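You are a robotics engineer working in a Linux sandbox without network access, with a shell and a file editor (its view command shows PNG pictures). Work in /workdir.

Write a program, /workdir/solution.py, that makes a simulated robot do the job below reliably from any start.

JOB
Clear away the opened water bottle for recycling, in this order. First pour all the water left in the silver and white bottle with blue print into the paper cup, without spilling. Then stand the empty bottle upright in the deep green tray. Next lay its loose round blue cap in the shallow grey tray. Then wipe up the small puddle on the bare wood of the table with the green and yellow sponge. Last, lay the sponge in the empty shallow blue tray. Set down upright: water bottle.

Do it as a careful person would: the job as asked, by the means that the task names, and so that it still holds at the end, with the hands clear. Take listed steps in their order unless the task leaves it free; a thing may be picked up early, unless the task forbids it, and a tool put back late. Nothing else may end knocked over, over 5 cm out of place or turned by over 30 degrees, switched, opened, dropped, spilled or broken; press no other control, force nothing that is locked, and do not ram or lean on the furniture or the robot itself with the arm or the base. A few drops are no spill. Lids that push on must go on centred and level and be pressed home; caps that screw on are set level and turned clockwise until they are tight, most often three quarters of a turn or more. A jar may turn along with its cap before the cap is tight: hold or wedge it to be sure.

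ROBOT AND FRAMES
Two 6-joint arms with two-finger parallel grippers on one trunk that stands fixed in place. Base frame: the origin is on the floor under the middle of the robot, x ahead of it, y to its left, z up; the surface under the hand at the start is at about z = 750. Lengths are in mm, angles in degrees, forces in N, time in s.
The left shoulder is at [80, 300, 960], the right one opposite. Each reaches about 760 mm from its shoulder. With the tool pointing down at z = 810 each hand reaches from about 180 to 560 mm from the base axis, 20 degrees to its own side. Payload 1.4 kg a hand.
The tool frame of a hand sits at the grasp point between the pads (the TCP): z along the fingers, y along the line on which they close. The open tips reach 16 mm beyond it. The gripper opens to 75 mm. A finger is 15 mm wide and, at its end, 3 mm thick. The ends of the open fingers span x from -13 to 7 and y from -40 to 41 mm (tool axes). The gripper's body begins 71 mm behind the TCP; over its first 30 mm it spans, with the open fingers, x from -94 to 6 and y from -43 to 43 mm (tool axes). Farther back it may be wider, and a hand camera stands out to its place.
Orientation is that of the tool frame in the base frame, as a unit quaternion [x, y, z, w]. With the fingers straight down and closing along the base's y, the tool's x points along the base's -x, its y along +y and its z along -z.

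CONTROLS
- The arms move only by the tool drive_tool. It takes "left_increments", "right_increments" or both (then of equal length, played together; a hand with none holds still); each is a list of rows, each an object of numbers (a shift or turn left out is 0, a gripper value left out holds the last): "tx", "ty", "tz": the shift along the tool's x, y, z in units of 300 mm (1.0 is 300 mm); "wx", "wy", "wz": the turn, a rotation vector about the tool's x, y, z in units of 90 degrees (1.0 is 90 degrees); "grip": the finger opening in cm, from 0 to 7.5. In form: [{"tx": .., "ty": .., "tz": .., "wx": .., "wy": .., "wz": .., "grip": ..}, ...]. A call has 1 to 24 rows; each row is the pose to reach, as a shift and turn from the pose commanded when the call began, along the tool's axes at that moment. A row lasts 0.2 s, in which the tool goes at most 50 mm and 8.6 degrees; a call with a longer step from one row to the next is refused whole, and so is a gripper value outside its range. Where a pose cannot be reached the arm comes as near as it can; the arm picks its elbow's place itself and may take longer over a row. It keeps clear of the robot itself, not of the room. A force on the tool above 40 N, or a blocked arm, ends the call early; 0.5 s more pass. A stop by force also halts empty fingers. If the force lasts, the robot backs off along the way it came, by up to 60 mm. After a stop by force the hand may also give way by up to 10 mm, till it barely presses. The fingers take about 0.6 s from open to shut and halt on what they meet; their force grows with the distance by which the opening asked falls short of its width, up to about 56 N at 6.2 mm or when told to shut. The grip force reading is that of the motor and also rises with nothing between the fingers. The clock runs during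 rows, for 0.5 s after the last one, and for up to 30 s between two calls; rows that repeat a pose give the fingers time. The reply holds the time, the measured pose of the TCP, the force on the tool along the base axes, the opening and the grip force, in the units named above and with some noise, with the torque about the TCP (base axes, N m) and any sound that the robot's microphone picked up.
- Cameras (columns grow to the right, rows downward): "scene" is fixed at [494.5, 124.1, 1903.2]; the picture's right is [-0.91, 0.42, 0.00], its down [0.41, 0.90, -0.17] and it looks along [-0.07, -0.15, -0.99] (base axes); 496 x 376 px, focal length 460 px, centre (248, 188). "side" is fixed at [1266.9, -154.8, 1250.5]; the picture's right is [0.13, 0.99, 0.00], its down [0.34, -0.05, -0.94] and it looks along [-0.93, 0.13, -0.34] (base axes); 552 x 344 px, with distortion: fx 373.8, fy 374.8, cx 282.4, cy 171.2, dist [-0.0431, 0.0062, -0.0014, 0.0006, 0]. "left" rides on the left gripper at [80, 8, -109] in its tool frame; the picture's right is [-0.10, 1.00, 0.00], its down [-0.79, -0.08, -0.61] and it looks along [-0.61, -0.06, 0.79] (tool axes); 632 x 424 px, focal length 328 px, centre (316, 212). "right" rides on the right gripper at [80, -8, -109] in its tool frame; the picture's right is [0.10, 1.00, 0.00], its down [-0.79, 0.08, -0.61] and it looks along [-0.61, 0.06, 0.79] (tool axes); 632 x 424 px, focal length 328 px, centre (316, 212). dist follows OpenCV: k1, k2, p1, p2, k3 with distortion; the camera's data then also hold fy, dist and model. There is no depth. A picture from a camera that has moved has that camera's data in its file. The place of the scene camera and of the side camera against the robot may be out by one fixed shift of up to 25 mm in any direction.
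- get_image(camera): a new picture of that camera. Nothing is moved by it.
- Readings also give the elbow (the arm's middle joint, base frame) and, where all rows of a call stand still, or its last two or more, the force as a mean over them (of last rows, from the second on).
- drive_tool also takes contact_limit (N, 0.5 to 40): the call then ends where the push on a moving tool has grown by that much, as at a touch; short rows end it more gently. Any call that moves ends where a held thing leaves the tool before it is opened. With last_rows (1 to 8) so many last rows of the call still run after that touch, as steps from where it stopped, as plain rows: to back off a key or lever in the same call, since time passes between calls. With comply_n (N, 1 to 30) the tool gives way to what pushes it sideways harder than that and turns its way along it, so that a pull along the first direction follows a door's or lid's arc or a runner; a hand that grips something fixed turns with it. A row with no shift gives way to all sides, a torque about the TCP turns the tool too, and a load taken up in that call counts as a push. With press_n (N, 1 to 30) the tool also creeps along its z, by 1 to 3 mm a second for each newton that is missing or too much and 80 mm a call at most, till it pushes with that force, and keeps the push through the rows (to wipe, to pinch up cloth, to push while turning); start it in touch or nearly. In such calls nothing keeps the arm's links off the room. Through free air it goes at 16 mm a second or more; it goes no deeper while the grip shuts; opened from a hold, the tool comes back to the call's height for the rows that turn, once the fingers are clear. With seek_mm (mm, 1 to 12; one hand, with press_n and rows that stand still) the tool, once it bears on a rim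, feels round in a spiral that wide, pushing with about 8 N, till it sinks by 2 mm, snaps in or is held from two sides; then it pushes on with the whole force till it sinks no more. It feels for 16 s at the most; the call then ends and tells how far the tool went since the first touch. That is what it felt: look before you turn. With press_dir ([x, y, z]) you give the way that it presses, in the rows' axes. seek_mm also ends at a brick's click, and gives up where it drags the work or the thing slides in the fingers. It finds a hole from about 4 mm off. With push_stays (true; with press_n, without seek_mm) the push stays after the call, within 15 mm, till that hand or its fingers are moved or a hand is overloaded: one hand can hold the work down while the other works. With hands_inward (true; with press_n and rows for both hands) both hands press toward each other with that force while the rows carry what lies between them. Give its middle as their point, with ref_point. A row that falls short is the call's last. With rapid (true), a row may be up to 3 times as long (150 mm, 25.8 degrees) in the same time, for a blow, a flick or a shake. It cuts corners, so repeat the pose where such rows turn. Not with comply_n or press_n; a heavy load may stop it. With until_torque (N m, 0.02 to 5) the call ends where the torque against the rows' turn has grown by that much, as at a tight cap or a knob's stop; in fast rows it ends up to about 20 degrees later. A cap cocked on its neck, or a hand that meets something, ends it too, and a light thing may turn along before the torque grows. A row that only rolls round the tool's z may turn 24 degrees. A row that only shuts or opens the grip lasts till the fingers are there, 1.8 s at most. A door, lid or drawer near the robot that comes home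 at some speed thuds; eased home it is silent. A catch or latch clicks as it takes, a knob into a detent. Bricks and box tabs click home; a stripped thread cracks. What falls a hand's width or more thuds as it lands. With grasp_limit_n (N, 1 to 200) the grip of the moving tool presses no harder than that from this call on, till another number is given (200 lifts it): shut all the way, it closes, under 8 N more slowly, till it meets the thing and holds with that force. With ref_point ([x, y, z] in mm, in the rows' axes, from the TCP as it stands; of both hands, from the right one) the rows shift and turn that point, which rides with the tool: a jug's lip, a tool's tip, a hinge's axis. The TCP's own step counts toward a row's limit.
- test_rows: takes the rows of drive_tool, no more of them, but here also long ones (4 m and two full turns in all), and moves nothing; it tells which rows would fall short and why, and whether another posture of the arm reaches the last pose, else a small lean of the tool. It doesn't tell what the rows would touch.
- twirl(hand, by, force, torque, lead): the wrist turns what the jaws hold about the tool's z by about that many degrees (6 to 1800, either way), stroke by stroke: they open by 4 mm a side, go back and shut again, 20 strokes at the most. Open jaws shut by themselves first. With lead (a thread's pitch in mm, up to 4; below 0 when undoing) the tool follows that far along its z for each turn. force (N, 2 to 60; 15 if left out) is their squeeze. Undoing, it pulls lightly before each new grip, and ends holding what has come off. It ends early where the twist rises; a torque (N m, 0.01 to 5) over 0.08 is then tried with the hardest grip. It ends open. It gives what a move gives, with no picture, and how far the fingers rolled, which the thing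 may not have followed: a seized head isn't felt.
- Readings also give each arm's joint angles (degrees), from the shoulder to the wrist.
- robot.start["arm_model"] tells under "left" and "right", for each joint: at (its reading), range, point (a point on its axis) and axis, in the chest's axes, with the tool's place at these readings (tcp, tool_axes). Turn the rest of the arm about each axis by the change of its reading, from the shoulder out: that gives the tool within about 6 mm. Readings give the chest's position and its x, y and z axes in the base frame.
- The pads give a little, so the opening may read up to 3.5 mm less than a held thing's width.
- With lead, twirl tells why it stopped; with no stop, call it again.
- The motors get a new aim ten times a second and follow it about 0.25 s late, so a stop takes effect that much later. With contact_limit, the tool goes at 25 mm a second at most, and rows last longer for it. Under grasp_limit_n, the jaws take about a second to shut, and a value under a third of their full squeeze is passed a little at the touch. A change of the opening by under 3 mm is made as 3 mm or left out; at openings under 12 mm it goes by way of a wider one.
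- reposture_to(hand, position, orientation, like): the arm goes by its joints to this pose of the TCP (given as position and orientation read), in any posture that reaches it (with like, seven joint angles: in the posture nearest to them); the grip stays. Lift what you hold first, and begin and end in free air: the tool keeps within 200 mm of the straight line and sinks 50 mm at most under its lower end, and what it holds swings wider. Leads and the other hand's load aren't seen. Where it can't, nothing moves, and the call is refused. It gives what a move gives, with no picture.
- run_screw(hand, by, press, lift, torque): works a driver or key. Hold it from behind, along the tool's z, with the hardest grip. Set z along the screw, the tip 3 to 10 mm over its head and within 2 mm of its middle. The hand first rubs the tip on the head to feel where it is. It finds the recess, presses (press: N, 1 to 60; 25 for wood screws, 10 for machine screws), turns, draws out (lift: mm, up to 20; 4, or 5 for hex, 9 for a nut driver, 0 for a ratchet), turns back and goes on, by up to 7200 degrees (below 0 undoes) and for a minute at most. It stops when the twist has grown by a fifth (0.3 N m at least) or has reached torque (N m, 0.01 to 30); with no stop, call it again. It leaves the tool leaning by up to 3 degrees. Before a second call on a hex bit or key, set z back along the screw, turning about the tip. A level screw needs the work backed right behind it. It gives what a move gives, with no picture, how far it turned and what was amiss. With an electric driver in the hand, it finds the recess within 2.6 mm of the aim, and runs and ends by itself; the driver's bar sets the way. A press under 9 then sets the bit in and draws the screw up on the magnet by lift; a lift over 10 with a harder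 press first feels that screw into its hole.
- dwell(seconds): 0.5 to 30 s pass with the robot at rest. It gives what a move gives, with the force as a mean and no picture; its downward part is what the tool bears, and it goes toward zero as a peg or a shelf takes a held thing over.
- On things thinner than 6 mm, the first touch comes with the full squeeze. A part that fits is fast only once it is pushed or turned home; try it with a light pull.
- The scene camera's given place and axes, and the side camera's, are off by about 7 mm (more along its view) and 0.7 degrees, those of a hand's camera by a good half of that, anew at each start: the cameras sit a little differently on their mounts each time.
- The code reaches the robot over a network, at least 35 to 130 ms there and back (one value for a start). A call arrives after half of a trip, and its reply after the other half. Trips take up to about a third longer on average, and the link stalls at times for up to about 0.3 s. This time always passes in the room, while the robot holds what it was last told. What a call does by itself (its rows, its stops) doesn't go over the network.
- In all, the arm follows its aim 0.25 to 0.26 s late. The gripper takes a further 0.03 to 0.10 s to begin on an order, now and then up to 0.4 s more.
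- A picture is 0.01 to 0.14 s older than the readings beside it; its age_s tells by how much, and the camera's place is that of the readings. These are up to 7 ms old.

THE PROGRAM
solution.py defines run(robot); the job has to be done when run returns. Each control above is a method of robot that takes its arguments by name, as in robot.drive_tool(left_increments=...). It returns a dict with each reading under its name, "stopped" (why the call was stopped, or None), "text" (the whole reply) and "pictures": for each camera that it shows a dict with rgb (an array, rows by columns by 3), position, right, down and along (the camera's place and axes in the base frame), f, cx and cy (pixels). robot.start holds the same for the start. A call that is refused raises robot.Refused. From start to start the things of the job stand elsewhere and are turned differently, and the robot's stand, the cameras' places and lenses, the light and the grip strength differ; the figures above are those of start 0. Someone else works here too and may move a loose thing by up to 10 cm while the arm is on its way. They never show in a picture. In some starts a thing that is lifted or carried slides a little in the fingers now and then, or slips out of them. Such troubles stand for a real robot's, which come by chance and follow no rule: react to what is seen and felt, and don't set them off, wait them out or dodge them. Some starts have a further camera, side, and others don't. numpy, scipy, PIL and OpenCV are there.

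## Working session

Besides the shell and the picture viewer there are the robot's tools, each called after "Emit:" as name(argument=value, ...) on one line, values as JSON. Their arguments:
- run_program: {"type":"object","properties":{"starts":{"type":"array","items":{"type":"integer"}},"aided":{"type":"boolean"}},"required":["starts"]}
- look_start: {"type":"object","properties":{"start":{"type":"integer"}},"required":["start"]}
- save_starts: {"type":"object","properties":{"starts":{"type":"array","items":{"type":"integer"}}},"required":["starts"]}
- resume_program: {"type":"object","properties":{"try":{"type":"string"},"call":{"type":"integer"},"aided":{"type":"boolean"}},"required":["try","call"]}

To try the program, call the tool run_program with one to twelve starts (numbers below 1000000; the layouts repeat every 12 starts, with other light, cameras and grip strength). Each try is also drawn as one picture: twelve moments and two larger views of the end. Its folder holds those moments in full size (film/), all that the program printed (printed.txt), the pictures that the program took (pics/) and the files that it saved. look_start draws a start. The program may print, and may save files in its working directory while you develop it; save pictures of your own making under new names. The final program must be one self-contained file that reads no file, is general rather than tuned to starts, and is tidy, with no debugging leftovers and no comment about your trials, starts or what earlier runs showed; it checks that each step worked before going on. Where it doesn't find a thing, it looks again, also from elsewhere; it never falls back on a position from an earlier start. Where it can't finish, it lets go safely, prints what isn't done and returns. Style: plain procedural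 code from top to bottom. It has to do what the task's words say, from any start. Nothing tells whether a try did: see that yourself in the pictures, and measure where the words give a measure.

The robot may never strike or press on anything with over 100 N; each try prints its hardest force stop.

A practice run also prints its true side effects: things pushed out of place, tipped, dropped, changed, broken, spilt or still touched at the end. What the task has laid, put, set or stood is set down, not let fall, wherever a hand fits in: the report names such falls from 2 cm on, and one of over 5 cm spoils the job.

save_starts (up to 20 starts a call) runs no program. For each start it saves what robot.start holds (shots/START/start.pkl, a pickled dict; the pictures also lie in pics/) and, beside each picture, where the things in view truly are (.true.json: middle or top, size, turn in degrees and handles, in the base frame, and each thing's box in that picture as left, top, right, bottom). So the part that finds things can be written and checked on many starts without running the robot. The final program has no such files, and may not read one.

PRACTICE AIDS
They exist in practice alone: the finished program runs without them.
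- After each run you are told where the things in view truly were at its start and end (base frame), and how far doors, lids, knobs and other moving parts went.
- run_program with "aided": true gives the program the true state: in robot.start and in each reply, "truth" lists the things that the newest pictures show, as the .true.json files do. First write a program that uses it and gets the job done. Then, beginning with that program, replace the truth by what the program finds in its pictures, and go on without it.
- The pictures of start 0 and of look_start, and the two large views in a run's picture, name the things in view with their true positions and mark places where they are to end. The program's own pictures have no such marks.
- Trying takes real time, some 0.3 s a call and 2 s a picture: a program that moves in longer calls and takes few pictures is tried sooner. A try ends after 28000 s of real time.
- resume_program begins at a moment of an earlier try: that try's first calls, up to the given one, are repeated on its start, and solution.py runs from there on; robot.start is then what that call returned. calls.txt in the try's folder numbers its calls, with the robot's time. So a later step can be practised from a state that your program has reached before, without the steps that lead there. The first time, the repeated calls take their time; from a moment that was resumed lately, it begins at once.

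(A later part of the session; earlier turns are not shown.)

```bash
cd /workdir; cat dev/p2_vision.py
```

```text
# ---------------------------------------------------------------- seeing

def project(view, points):
    local = (points - view['at']) @ view['axes']
    return local[..., :2] / np.maximum(local[..., 2:], 1) * view['f'] + view['centre']


def sample(image, pixels):
    flat = pixels.reshape(-1, pixels.shape[-2], 2).astype(np.float32)
    values = cv2.remap(image, flat[..., 0], flat[..., 1], cv2.INTER_LINEAR)
    return values.reshape(pixels.shape[:-1] + image.shape[2:])


def in_sight(view, points):
    return sample(view['clear'], project(view, points)) > 0.99


def without(view, points, radius):
    """The view with the convex hull of these balls blotted out."""
    depth = (points - view['at']) @ view['axes'][:, 2]
    ahead = depth > radius + 12
    if not ahead.any():
        return view
    size = (radius * view['f'] / np.maximum(depth, 1) + 2)[ahead, None, None]
    ring = project(view, points[ahead])[:, None] + size * shell([(0, 1, 1, 1)])[::3, :2]
    clear = view['clear'].copy()
    cv2.fillConvexPoly(clear, cv2.convexHull(np.clip(ring, -9000, 9000).reshape(-1, 2).astype(np.int32)), 0)
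    return {**view, 'clear': clear}


def camera_axes(picture):
    return Rotation.from_matrix(np.array([picture[k] for k in ('right', 'down', 'along')]).T).as_matrix()


def snap(camera):
    """A new picture with the readings that go with it."""
    return camera, S['robot'].get_image(camera=camera)['pictures'][camera], S['readings']


def grain_of(gx, gy, faint):
    """The direction of edges as a doubled angle, of nearly unit length unless they are faint."""
    power = (gx * gx + gy * gy).sum(axis=2) + faint
    return np.dstack([(gx * gx - gy * gy).sum(axis=2) / power, 2 * (gx * gy).sum(axis=2) / power])


def bare_view(picture, at, axes):
    return {'at': at, 'axes': axes, 'f': picture['f'], 'centre': np.array([picture['cx'], picture['cy']]) - 0.5,
            'clear': np.pad(np.ones(np.array(picture['rgb'].shape[:2]) - 4, np.float32), 2)}


def make_view(shot):
    """A picture with its camera's pose, the robot blotted out and the wood's colour as unit."""
    camera, picture, readings = shot
    latest, S['readings'] = S['readings'], readings
    if camera == 'scene':
        at, axes, pivot = picture['position'], camera_axes(picture), picture['position']
    else:
        (at, axes), pivot = chain(pose(camera), S['mount'][camera]), carry(pose(camera), WRIST)
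    view = {**bare_view(picture, at, axes), 'camera': camera, 'pivot': pivot}
    for hand in SIDE:
        margin = 1.5 if hand == camera else 14
        for part in hand_parts(hand):
            view = without(view, carry(pose(hand), part[:, :3]), part[:, 3] + margin)
        for part in arm_parts(hand, pose(hand)) if hand != camera else []:
            view = without(view, part[:, :3], part[:, 3] + margin)
    S['readings'] = latest

    rgb = cv2.GaussianBlur(picture['rgb'].astype(np.float32), (0, 0), 0.7)
    table = grid(np.arange(340, 590, 5), np.arange(-550, 550, 5), 0)
    seen = sample(rgb, project(view, table))[in_sight(view, table)]
    if len(seen) > 300:
        level = seen.min(axis=1)
        S['wood'][camera] = np.median(seen[level >= 0.8 * np.percentile(level, 85)], axis=0)
    view['image'] = image = (rgb / S['wood'].get(camera, 200)).astype(np.float32)
    view['down'], view['across'] = np.gradient(image - 0.7 * cv2.GaussianBlur(image, (0, 0), 3), axis=(0, 1))
    view['grain'] = cv2.GaussianBlur(grain_of(view['across'], view['down'], 0.0006), (0, 0), 0.8)
    return view


def find_mount(hand, shots):
    """Where the camera sits on the hand: the shift that lays the fingers' outline on theirs."""
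    _, picture, readings = shots[-1]
    position = np.array(readings[hand + '_position'])
    tool = Rotation.from_quat(readings[hand + '_orientation']).as_matrix()
    view = bare_view(picture, (picture['position'] - position) @ tool, tool.T @ camera_axes(picture))
    corners = np.array([FINGER_OUTLINE, FINGER_OUTLINE[::-1] * [1, -1, 1]])
    points = np.linspace(corners[:, :-1], corners[:, 1:], 6)[1:-1].reshape(-1, 3)
    edge = np.diff(project(view, corners), axis=1).reshape(-1, 2)
    normals = np.tile(edge[:, ::-1] * [-1, 1] / np.linalg.norm(edge, axis=1, keepdims=True), (4, 1))
    grey = np.sqrt(np.mean([shot[1]['rgb'].mean(axis=2) for shot in shots], axis=0)).astype(np.float32)
    for step, count, blur in ((1.2, 14, 2.5), (0.3, 8, 1.0)):
        slope = np.dstack(np.gradient(cv2.GaussianBlur(grey, (0, 0), blur))[::-1])
        shifts = step * np.mgrid[(slice(-count, count + 1),) * 3].reshape(3, -1).T
        rise = np.vstack([(sample(slope, project(view, points - some[:, None])) * normals).sum(axis=2)
                          for some in np.array_split(shifts, 10)])
        view['at'] = view['at'] + shifts[np.tanh(rise * blur).sum(axis=1).argmax()]
    S['mount'][hand] = view['at'], view['axes']


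def likeness(pixels, name):
    light = pixels.mean(axis=-1) + 0.01
    tints = np.stack([light, (pixels[..., 2] - pixels[..., 0]) / light,
                      1.5 * (pixels[..., 1] + 0.01 - light) / light], axis=-1)
    mean, spread = COLOUR[name]
    return 1 / (1 + (((tints - mean) / spread) ** 4).sum(axis=-1))


def candidates(view, name, area):
    """The likeliest places of a thing, from its cuts matched on the picture laid flat at their heights."""
    cuts = CUTS[name]
    half = int((max(np.hypot(a - r, b - r) + r for _, a, b, r in cuts) + 12) / CELL)
    xs, ys = [np.arange(low - half * CELL, high + half * CELL, CELL) for low, high in area]
    layers = []
    for height, *_ in cuts:
        plane = grid(xs, ys, height)
        flat = sample(view['image'], project(view, plane))
        gx, gy = np.gradient(cv2.GaussianBlur(flat, (0, 0), 1.0), axis=(0, 1))
        surface = 'label' if name == 'bottle' and height < 150 else name
        layer = np.dstack([grain_of(gx, gy, 0.001), likeness(flat, surface)])
        clear = cv2.erode(in_sight(view, plane).astype(np.float32), np.ones((3, 3)))
        layers.append((layer * clear[..., None]).astype(np.float32))
    x, y = np.mgrid[-half:half + 1, -half:half + 1] * CELL
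    yaws, scores = np.arange(0, symmetry(name) or 1, 10.0), []
    for yaw in np.radians(yaws):
        score = 0
        for layer, cut in zip(layers, cuts):
            d = rim_distance(np.cos(yaw) * x + np.sin(yaw) * y, np.cos(yaw) * y - np.sin(yaw) * x, *cut[1:])
            nx, ny = np.gradient(d / CELL)
            band, inner, outer = [k / k.sum() for k in (np.exp(-(d / 2.5) ** 2), d < -2, abs(d - 7) < 4)]
            top = cut is cuts[-1]
            band *= 0.4 * top + 0.6 / len(cuts)
            tint = {'bottle': inner * (0.25 if top else 0.07),
                    'cup': inner * 0.4 * top}.get(name, (0.5 * inner - 0.3 * outer) * top)
            kernel = np.dstack([band * (nx * nx - ny * ny), band * 2 * nx * ny, tint])
            score = score + cv2.matchTemplate(layer, kernel.astype(np.float32), cv2.TM_CCORR)
        scores.append(score)
    turn, score, found = np.argmax(scores, axis=0), np.max(scores, axis=0), []
    for _ in range(4):
        i, j = np.unravel_index(score.argmax(), score.shape)
        found.append(np.array([xs[i + half], ys[j + half], yaws[turn[i, j]]]))
        score[max(i - 12, 0):i + 13, max(j - 12, 0):j + 13] = -1
    return found


def distance_to(view, name, place):
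    return np.linalg.norm(frame_at(place, 0, CUTS[name][-1][0])[0] - view['at'])


def edges_of(name, above):
    """A thing's edges: cuts they go round, heights they span, colour that brightens outward, rim width."""
    cuts = CUTS[name]
    top, length, width, corner = cuts[-1]
    if name == 'bottle':
        collar, neck = cuts[-3][0], cuts[-2][0]
        edges = [(cuts[-2:], (neck + 1, top - above), ANY, 0), (cuts[:-1], (0, collar - 1), ANY, 0),
                 (cuts[-3:-1], (collar + (not above), neck - 1), ANY, 0)]
        return edges + [([(top, 15.6, 15.6, 15.6)], (0, top), RED, 0)] * int(above)
    if name == 'cup':
        return [(cuts[-1:], (0, top), ANY, 0), (cuts, (0, top - 1), ANY, 0)]
    if 'tray' in name:
        return [([(top, length - WALL, width - WALL, corner - WALL)], (0, top), RED, WALL), (cuts, (0, 1), RED, 0)]
    if name == 'sponge':
        return [(cuts, (0, top), BLUE, 0), ([(SPONGE_SEAM, *cuts[-2][1:]), cuts[-1]], (0, SPONGE_SEAM), RED, 0)]
    return [(cuts, (0, top), RED, 0)]


def outline(view, name, frame):
    """Edge points in sight as rows (x, y, z, normal in the picture, colour, rim in pixels), and their share."""
    rows, above = [np.zeros((0, 7))], ((view['at'] - frame[0]) @ frame[1])[2] > CUTS[name][-1][0] + 15
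    for cuts, (low, high), colour, rim in edges_of(name, above):
        points = shell(cuts)
        points = points[(carry(frame, points) - view['at']) @ view['axes'][:, 2] > 25]
        if len(points) < 20:
            continue
        pixels = project(view, carry(frame, points))
        hull = cv2.convexHull(pixels.astype(np.float32), returnPoints=False)[:, 0]
        hull = np.r_[hull, hull[0]]
        sides = np.diff(pixels[hull], axis=0)
        way = np.r_[0, np.cumsum(np.linalg.norm(sides, axis=1) + 1e-6)]
        marks = np.linspace(0, way[-1], int(np.clip(way[-1] / 3, 40, 120)), endpoint=False)
        normals = (sides[:, ::-1] * [1, -1] / np.diff(way)[:, None])[np.searchsorted(way, marks, 'right') - 1]
        points = np.stack([np.interp(marks, way, points[hull, k]) for k in range(3)], axis=1)
        beyond = project(view, carry(frame, points * [1 + rim / cuts[0][1], 1 + rim / cuts[0][2], 1]))
        widths = ((beyond - project(view, carry(frame, points))) * normals).sum(axis=1)
        real = (points[:, 2] > low - 0.1) & (points[:, 2] < high + 0.1)
        rows.append(np.c_[points, normals, np.full(len(marks), colour), widths][real])
    rows = np.vstack(rows)
    if len(rows) == 0:
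        return rows, 0.0
    points, tray = carry(frame, rows[:, :3]), tray_under(name, frame[0])
    seen = in_sight(view, points)
    if tray:
        sunk, sight = np.maximum(TABLE + CUTS[tray][-1][0] + 2 - points[:, 2:], 0), view['at'] - points
        seen &= (sunk[:, 0] == 0) | (beyond_rim(tray, points + sight * sunk / np.maximum(sight[:, 2:], 1)) < -3)
    return rows[seen], seen.mean()


def slopes(view, frame, rows, offsets):
    """The picture's slope across and along an outline, at these pixel offsets from it."""
    normals = rows[:, None, 3:5]
    pixels = project(view, carry(frame, rows[:, :3]))[:, None] + offsets[..., None] * normals
    gx, gy = sample(view['across'], pixels), sample(view['down'], pixels)
    return gx * normals[..., :1] + gy * normals[..., 1:], gy * normals[..., :1] - gx * normals[..., 1:]


def match(view, frame, rows, reach):
    """For each edge point, the best edge within reach: (points, normals, where it lies, trust, span)."""
    points = carry(frame, rows[:, :3])
    span = max(reach * view['f'] / np.linalg.norm(points.mean(axis=0) - view['at']), reach / 2 + 1)
    offsets = np.linspace(-span, span, 41)
    gains = []
    for colours, extra in ((rows[:, 5], 0), (np.full(len(rows), ANY), rows[:, 6:])):
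        across, along = slopes(view, frame, rows, offsets + extra)
        plain = (np.linalg.norm(across, axis=2) - np.linalg.norm(along, axis=2)) / 1.7
        gain = np.dstack([across - abs(along), plain])[np.arange(len(rows)), :, colours.astype(int)]
        gains.append(np.sqrt(np.maximum(gain, 0)))
    gain = gains[0] + gains[1] * (rows[:, 6:] > 0)
    pick = np.argmax(gain * np.exp(-0.6 * (offsets / span) ** 2), axis=1)
    trust = np.minimum(gain[np.arange(len(pick)), pick] / 0.15, 1) ** 2 * min(0.5, 40 / len(pick))
    target = (project(view, points) * rows[:, 3:5]).sum(axis=1) + offsets[pick]
    return rows[:, :3], rows[:, 3:5], target, trust, span


def solve(x, spread, state, matches, loose=()):
    """A step towards the x for which state(x), a view and the things' frames, meets the matches."""
    def misfit(x):
        view, frames = state(x)
        return np.concatenate([(project(view, carry(frame, points)) * normals).sum(axis=1) - target
                               for frame, (points, normals, target, *_) in zip(frames, matches)])

    gap = misfit(x)
    effect = np.stack([(misfit(x + step) - gap) * 100 for step in np.eye(len(x)) / 100], axis=1)
    trust = np.concatenate([m[3] for m in matches])
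    span = np.concatenate([np.full(len(m[3]), m[4]) for m in matches])
    step, belief = np.zeros(len(x)), np.array(spread) ** -2.0
    for soft in (20, 1.2, 0.7, 0.4, 0.3, 0.3):
        weight = trust / (1 + ((gap + effect @ step) / (soft * span)) ** 2) ** 2
        for i in loose:
            belief[i:i + 2] = spread[i] ** -2.0 / (1 + (np.hypot(*(x + step)[i:i + 2]) / (60 * soft)) ** 2) ** 2
        step = -np.linalg.solve(effect.T @ (effect * weight[:, None]) + np.diag(belief),
                                effect.T @ (weight * gap) + belief * x)
    return x + step


def nudged(view, x):
    """The view after a shift of its hand, and a turn about the wrist."""
    turn = spin(x[3:6])
    return {**view, 'at': view['pivot'] + turn @ (view['at'] - view['pivot']) + x[:3], 'axes': turn @ view['axes']}


def refine(view, name, place, rise, reaches):
    """Fit a thing's place and slant, with the camera's height and tilt, to the edges round it."""
    def state(x):
        slant = np.r_[x[6:], 0]
        propped = UP * (abs(np.radians(x[6:])) @ CUTS[name][0][2:0:-1]), spin(slant)
        return nudged(view, np.r_[0, 0, x[:3], 0]), [chain(frame_of(name, place + x[3:6]), propped)]

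    play, tilt = S['doubt'][view['camera']]
    on_rim = 3 if name == 'sponge' and tray_under(name, place) and view['camera'] != 'scene' else 0.001
    spread = [play, tilt, tilt, 20, 20, 20 if symmetry(name) else 0.001, on_rim, on_rim]
    x = np.r_[rise, np.zeros(7)]
    for reach in (*reaches, 1.2, 1.2):
        now, (frame,) = state(x)
        rows, share = outline(now, name, frame)
        if len(rows) < 12:
            return []
        pairs = match(now, frame, rows, reach)
        x = solve(x, spread, state, [pairs])
    now, (frame,) = state(x)
    quality = evidence(now, name, frame, rows) - 0.01 * ((x[:3] / spread[:3]) ** 2).sum()
    return [{'view': now, 'place': place + x[3:6], 'match': pairs, 'quality': quality, 'share': share,
             'score': quality * share ** 0.25}]


def fits_near(view, name, place):
    """Fits of a thing from a place, and from the likeliest shifts that an arm's play can explain."""
    fits = refine(view, name, place, 0, (7, 4, 2))
    rows = outline(view, name, frame_of(name, place))[0][::2]
    if view['camera'] == 'scene' or len(rows) < 8:
        return fits
    steps = np.mgrid[-11:12, -11:12, -8:9].reshape(3, -1).T
    shifts = steps * max(distance_to(view, name, place) / 130, 1.3)
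    grain = sample(view['grain'], project(view, carry(frame_of(name, place), rows[:, :3]) + shifts[:, None]))
    nx, ny = rows[:, 3:5].T
    score = (grain @ np.diag([1, 2]) * np.c_[nx * nx - ny * ny, nx * ny]).sum(axis=(1, 2))
    for _ in range(3):
        best = score.argmax()
        fits += refine(view, name, place + shifts[best] * [1, 1, 0], -shifts[best, 2], (2,))
        score[abs(steps - steps[best]).max(axis=1) < 4] = -np.inf
    return fits


def evidence(view, name, frame, rows):
    """How well edges and colour bear a thing out, from 0 to 1."""
    support = []
    for extra in (0, rows[:, 6:]):
        across, along = [(g ** 2).mean(axis=(1, 2)) for g in slopes(view, frame, rows, np.r_[-0.5, 0.5] + extra)]
        support.append(np.mean((across - 2 * along) / (across + 2 * along + 1e-4)))
    height, length, width, _ = CUTS[name][-1]
    top = carry(frame, np.vstack([shell([(height, length * k, width * k, width * k * (length == width))])
                                  for k in (0.3, 0.55, 0.75)]))
    seen = in_sight(view, top) & (view['at'][2] - top[0, 2] > 0.6 * np.linalg.norm(view['at'] - top[0]))
    colour = likeness(sample(view['image'], project(view, top))[seen], name).mean() if seen.sum() > 8 else 0.6
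    if name == 'bottle' and tray_under(name, frame[0]):
        colour = 0.6
    return np.mean(support) * min(colour / 0.6, 1) * (1.25 if name == 'bottle' else 1)


def vacant(name, place):
    """Whether a thing could lie here: no tray lies in a tray, and no other thing in another."""
    return all(apart(place, there) > 45 for other, there in lying().items()
               if other != name and ('tray' in other) == ('tray' in name))


def overlooks(view, name, place):
    """Whether a view is high and steep enough to tell a thing at this place from others."""
    height = view['at'][2] - TABLE - CUTS[name][-1][0] / 2
    return height > 150 and apart(place, view['at']) < 1.35 * height


def spot(view, name, area):
    """The best fit of a thing in a view, or None. It is sought in the area if it isn't where it was."""
    fits = fits_near(view, name, S['places'][name]) if name in S['places'] else []
    if area and not any(fit['score'] > 0.58 for fit in fits):
        starts = [start for start in candidates(view, name, area)
                  if overlooks(view, name, start) and vacant(name, start)]
        fits += [fit for start in starts for fit in fits_near(view, name, start)
                 if fit['quality'] > (0.5 if view['camera'] == 'scene' else 0.68) and fit['share'] > 0.35]
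    enough = 0.3 if (view['camera'], name) in S['faint'] else 0.48
    return max((fit for fit in fits if fit['quality'] > enough and fit['share'] > 0.18),
               key=lambda fit: fit['score'], default=None)


def study(view, wanted=(), everywhere=False):
    """Bring the places of the things in a view, and its hand's error, up to date; returns their names."""
    camera, known = view['camera'], lying()
    names = [name for name in CUTS if name not in S['held'].values() and (name in known or name in wanted)]
    names.sort(key=lambda name: distance_to(view, name, known[name]) + 2000 * ('tray' in name)
               if name in known else 5000 * (name == 'bottle'))
    fits, rest = {}, view
    for name in names:
        area, fit, place = WORK_AREA, None, known.get(name)
        if name in known and not (everywhere and name in wanted):
            area = [(v - 140, v + 140) for v in place[:2]]
        if name in wanted or (apart(place, view['at']) < 2 * (view['at'][2] - TABLE - CUTS[name][-1][0] / 2)
                              and outline(rest, name, frame_of(name, place))[1] > 0.55):
            fit = spot(rest, name, area)
        if fit:
            fits[name], place = fit, fit['place']
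        if place is not None:
            seen_by = {**(fit['view'] if fit else view), 'clear': rest['clear']}
            body = carry(frame_of(name, place), shell(CUTS[name]))
            rest = {**rest, 'clear': without(seen_by, body, 0.5)['clear']}
    if not fits:
        return []

    def state(x):
        return nudged(view, x), [frame_of(*pair) for pair in zip(fits, anchors + x[6:].reshape(-1, 3))]

    found = np.array([fit['place'] for fit in fits.values()])
    anchors = np.array([np.r_[known.get(name, place)[:2], place[2]] for name, place in zip(fits, found)])
    leeway = [[5, 5, 20] if name in known and camera != 'scene' else [999, 999, 20] for name in fits]
    spread = np.concatenate([np.repeat(S['doubt'][camera], 3) * [1, 1, 1, 1, 1, 0.7], *leeway])
    x = np.r_[np.zeros(6), (found - anchors).ravel()]
    for _ in range(3):
        x = solve(x, spread, state, [fit['match'] for fit in fits.values()], range(6, len(x), 3))
    view.update(nudged(view, x))
    if camera != 'scene':
        S['shift'][camera] = S['shift'][camera] + x[:3]
        S['tilt'][camera] = S['tilt'][camera] + x[3:6] @ spin(UP * bearing(camera, view['pivot']))
        S['doubt'][camera] = (6, 0.6)
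    for name, place in zip(fits, anchors + x[6:].reshape(-1, 3)):
        if name in known and symmetry(name):
            place[2] -= symmetry(name) * round((place[2] - known[name][2]) / symmetry(name))
        if name in wanted or apart(place, known[name]) > 20 or camera == 'scene' and fits[name]['share'] > 0.6:
            S['places'][name] = place * [1, 1, symmetry(name) > 0]
    return list(fits)


def look(camera, *wanted, everywhere=False):
    return study(make_view(snap(camera)), wanted, everywhere)


def load_view(hand):
    """The hand camera's view in tool axes, with the slopes of its picture from coarse to fine."""
    picture = snap(hand)[1]
    view = bare_view(picture, *S['mount'][hand])
    for part in hand_parts(hand, opening(hand)):
        view = without(view, part[:, :3], part[:, 3] + 3)
    light, view['slopes'] = np.log(picture['rgb'][..., ::2].astype(np.float32) + 12), []
    for blur in (4.0, 2.5, 1.5):
        band = blur * (cv2.GaussianBlur(light, (0, 0), blur) - cv2.GaussianBlur(light, (0, 0), 2 * blur))
        down, across = np.gradient(band, axis=(0, 1))
        slope = np.dstack([2 * down, across]) * view['clear'][..., None]
        view['slopes'].append(slope / np.sqrt((slope ** 2).sum(axis=2, keepdims=True) + 0.03 ** 2))
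    return view


def note_load(hand):
    """Remember edges on the load, away from the pinch, with their places in tool axes."""
    name, view, depths = S['held'][hand], load_view(hand), np.arange(50, 220.0)
    pixels = np.argwhere(np.linalg.norm(view['slopes'][1][::5, ::5], axis=2) > 0.4)[:, ::-1] * 5
    rays = np.c_[(pixels - view['centre']) / view['f'], np.ones(len(pixels))] @ view['axes'].T
    points = view['at'] + rays[:, None] * depths[:, None]
    gaps = gap_to(name, carry(S['hold'][hand], points))
    points = points[np.arange(len(points)), np.argmin(np.maximum(gaps, 0) + depths / 1000, axis=1)]
    keep = (gaps.min(axis=1) < 2.5) & (carry(S['hold'][hand], points)[:, 0] < (-24 if name == 'sponge' else 10))
    if keep.sum() < 30:
        raise RuntimeError(f'the {name} is not seen in the fingers')
    S['marks'][hand] = points[keep], [sample(slope, pixels[keep]) for slope in view['slopes']], S['hold'][hand]


def resemblance(view, level, points, then, slips):
    """How well the slopes noted at these points are met again after each slip (shift and turn)."""
    turns = Rotation.from_rotvec(np.radians(slips[:, 3:])).as_matrix()
    now = sample(view['slopes'][level], project(view, points @ turns.transpose(0, 2, 1) + slips[:, None, :3]))
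    return np.einsum('tpk,pk->t', now, then) / np.sqrt((then ** 2).sum() * ((now ** 2).sum(axis=(1, 2)) + 9))


def follow_load(hand):
    """Find how the load sits in the fingers now; returns whether its edges were found again."""
    name, view, (points, marks, (position, axes)) = S['held'][hand], load_view(hand), S['marks'][hand]
    random = np.random.default_rng(0)
    slips = np.mgrid[-36:37:2, 0:1, -12:25:2, 0:1, -18:19:3, 0:1].reshape(6, -1).T.astype(float)
    for level, scatter in ((0, 1.5), (0, 1), (1, 0.8), (1, 0.6), (1, 0.5), (2, 0.4), (2, 0.3), (2, 0)):
        every = len(points) // (300 + 200 * level) + 1
        alike = np.concatenate([resemblance(view, level, points[::every], marks[level][::every], some)
                                for some in np.array_split(slips, len(slips) // 300)])
        order = np.argsort(0.01 * ((slips / SLIP[name]) ** 2).sum(axis=1) - alike)
        best = slips[order[:int(60 * scatter) + 1]]
        trials = random.choice(best, 1500) + random.normal(0, scatter, (1500, 6)) * np.repeat([1, 1.5], 3)
        slips = np.vstack([best, trials])
    if alike[order[0]] < (0.36 if name == 'bottle' else 0.28):
        return False
    axes = axes @ spin(best[0, 3:]).T
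    S['hold'][hand] = position - axes @ best[0, :3], axes
    if np.linalg.norm(best[0, :3]) > 10:
        note_load(hand)
    return True


def cup_tint():
    """How blue the cup's floor looks from above, against its rim; None if the floor is hidden."""
    view = make_view(snap('scene'))
    if 'cup' not in study(view):
        return None
    frame, top = frame_at(S['places']['cup']), CUTS['cup'][-1][0]
    mouth = carry(frame, shell([(top, r, r, r) for r in range(8, 40, 5)]))
    sight = mouth - view['at']
    floor = np.linalg.norm((mouth - sight * (top - 15) / sight[:, 2:] - frame[0])[:, :2], axis=1) < 29
    if floor.sum() < 12 or not in_sight(view, mouth).all():
        return None
    rim = sample(view['image'], project(view, carry(frame, shell([(top, 42, 42, 42)]))))
    colour = sample(view['image'], project(view, mouth[floor])).mean(axis=0) / np.median(rim, axis=0)
    return (colour[BLUE] - colour[RED]) / colour.mean()


def wet_edges(view, area):
    """Cells of the table, the slope of sharp faint edges on them, and which of them are bare wood."""
    for name, place in lying().items():
        view = without(view, carry(frame_at(place), shell(CUTS[name])), 5)
    cells = grid(*[np.arange(low, high, CELL) for low, high in area], 0)
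    flat = sample(view['image'], project(view, cells))
    bare = cv2.erode((in_sight(view, cells) & (flat.min(axis=2) > 0.55)).astype(np.float32), np.ones((5, 5)))
    red = np.log(np.clip(flat[..., 0], 0.1, 1.08))
    sharp, soft = [cv2.GaussianBlur(red * bare, (0, 0), blur) / (cv2.GaussianBlur(bare, (0, 0), blur) + 1e-4)
                   for blur in (0.9, 3.5)]
    bare = cv2.erode(bare, np.ones((3, 3)))
    return cells[..., :2], (np.dstack(np.gradient(sharp - soft)) * bare[..., None]).astype(np.float32), bare > 0


def wet_points(view, centre):
    """Points on the rim of any water round the centre; the cells there, and which of them are in sight.

    A short edge that runs only one way is the wood's grain.
    """
    cells, slope, bare = wet_edges(view, [(v - 70, v + 70) for v in centre])
    rim = (np.linalg.norm(slope, axis=2) > 0.012) & (np.linalg.norm(cells - centre, axis=2) < 55)
    count, labels = cv2.connectedComponents(rim.astype(np.uint8))
    for label in range(1, count):
        edge = slope[labels == label]
        weak, strong = np.linalg.eigvalsh(edge.T @ edge)
        rim[labels == label] = len(edge) >= (12 if weak > 0.1 * strong else 45)
    return cells[rim], cells, bare


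def looks_wet(view, centre):
    """Whether a patch is darker than the wood and, unlike a shadow, no warmer and sharp all round."""
    rim, cells, bare = wet_points(view, centre)
    distance = np.linalg.norm(cells - centre, axis=2)
    inner, outer = distance < 20, abs(distance - 47) < 5
    x, y = (np.vstack([rim, cells[~bare & (abs(distance - 32) < 12)]]) - centre).T
    sectors = set(np.degrees(np.arctan2(y, x))[np.hypot(x, y) > 18] // 30 % 12)
    if len(rim) < 60 or len(sectors) < 10 or bare[inner].mean() < 0.5 or bare[outer].mean() < 0.3:
        return False
    flat = sample(view['image'], project(view, np.insert(cells, 2, TABLE, axis=2)))
    red, _, blue = np.median(flat[inner & bare], axis=0) / np.median(flat[outer & bare], axis=0)
    return 0.72 < red < 0.94 and 0.98 < blue / red < 1.09


def spot_puddle(view):
    """The rim of a roundish patch of wet wood, or None."""
    cells, slope, _ = wet_edges(view, WORK_AREA)
    slope = slope / np.maximum(np.linalg.norm(slope, axis=2, keepdims=True), 0.015)
    x, y = np.mgrid[-22:23, -22:23] * CELL
    radius = np.hypot(x, y) + 1e-6
    ring = np.dstack([x, y]) / radius[..., None] ** 2 * (abs(radius - 30) < 13)[..., None] * CELL / (2 * np.pi)
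    score = cv2.matchTemplate(np.maximum(np.linalg.norm(slope, axis=2, keepdims=True) - 0.5, 0) * 2 * slope,
                              ring.astype(np.float32), cv2.TM_CCORR)
    score = cv2.GaussianBlur(score, (0, 0), 2)
    while score.max() > 0.8:
        i, j = np.unravel_index(score.argmax(), score.shape)
        if looks_wet(view, cells[i + 22, j + 22]):
            return wet_points(view, cells[i + 22, j + 22])[0]
        score[max(i - 22, 0):i + 23, max(j - 22, 0):j + 23] = 0
    return None
```

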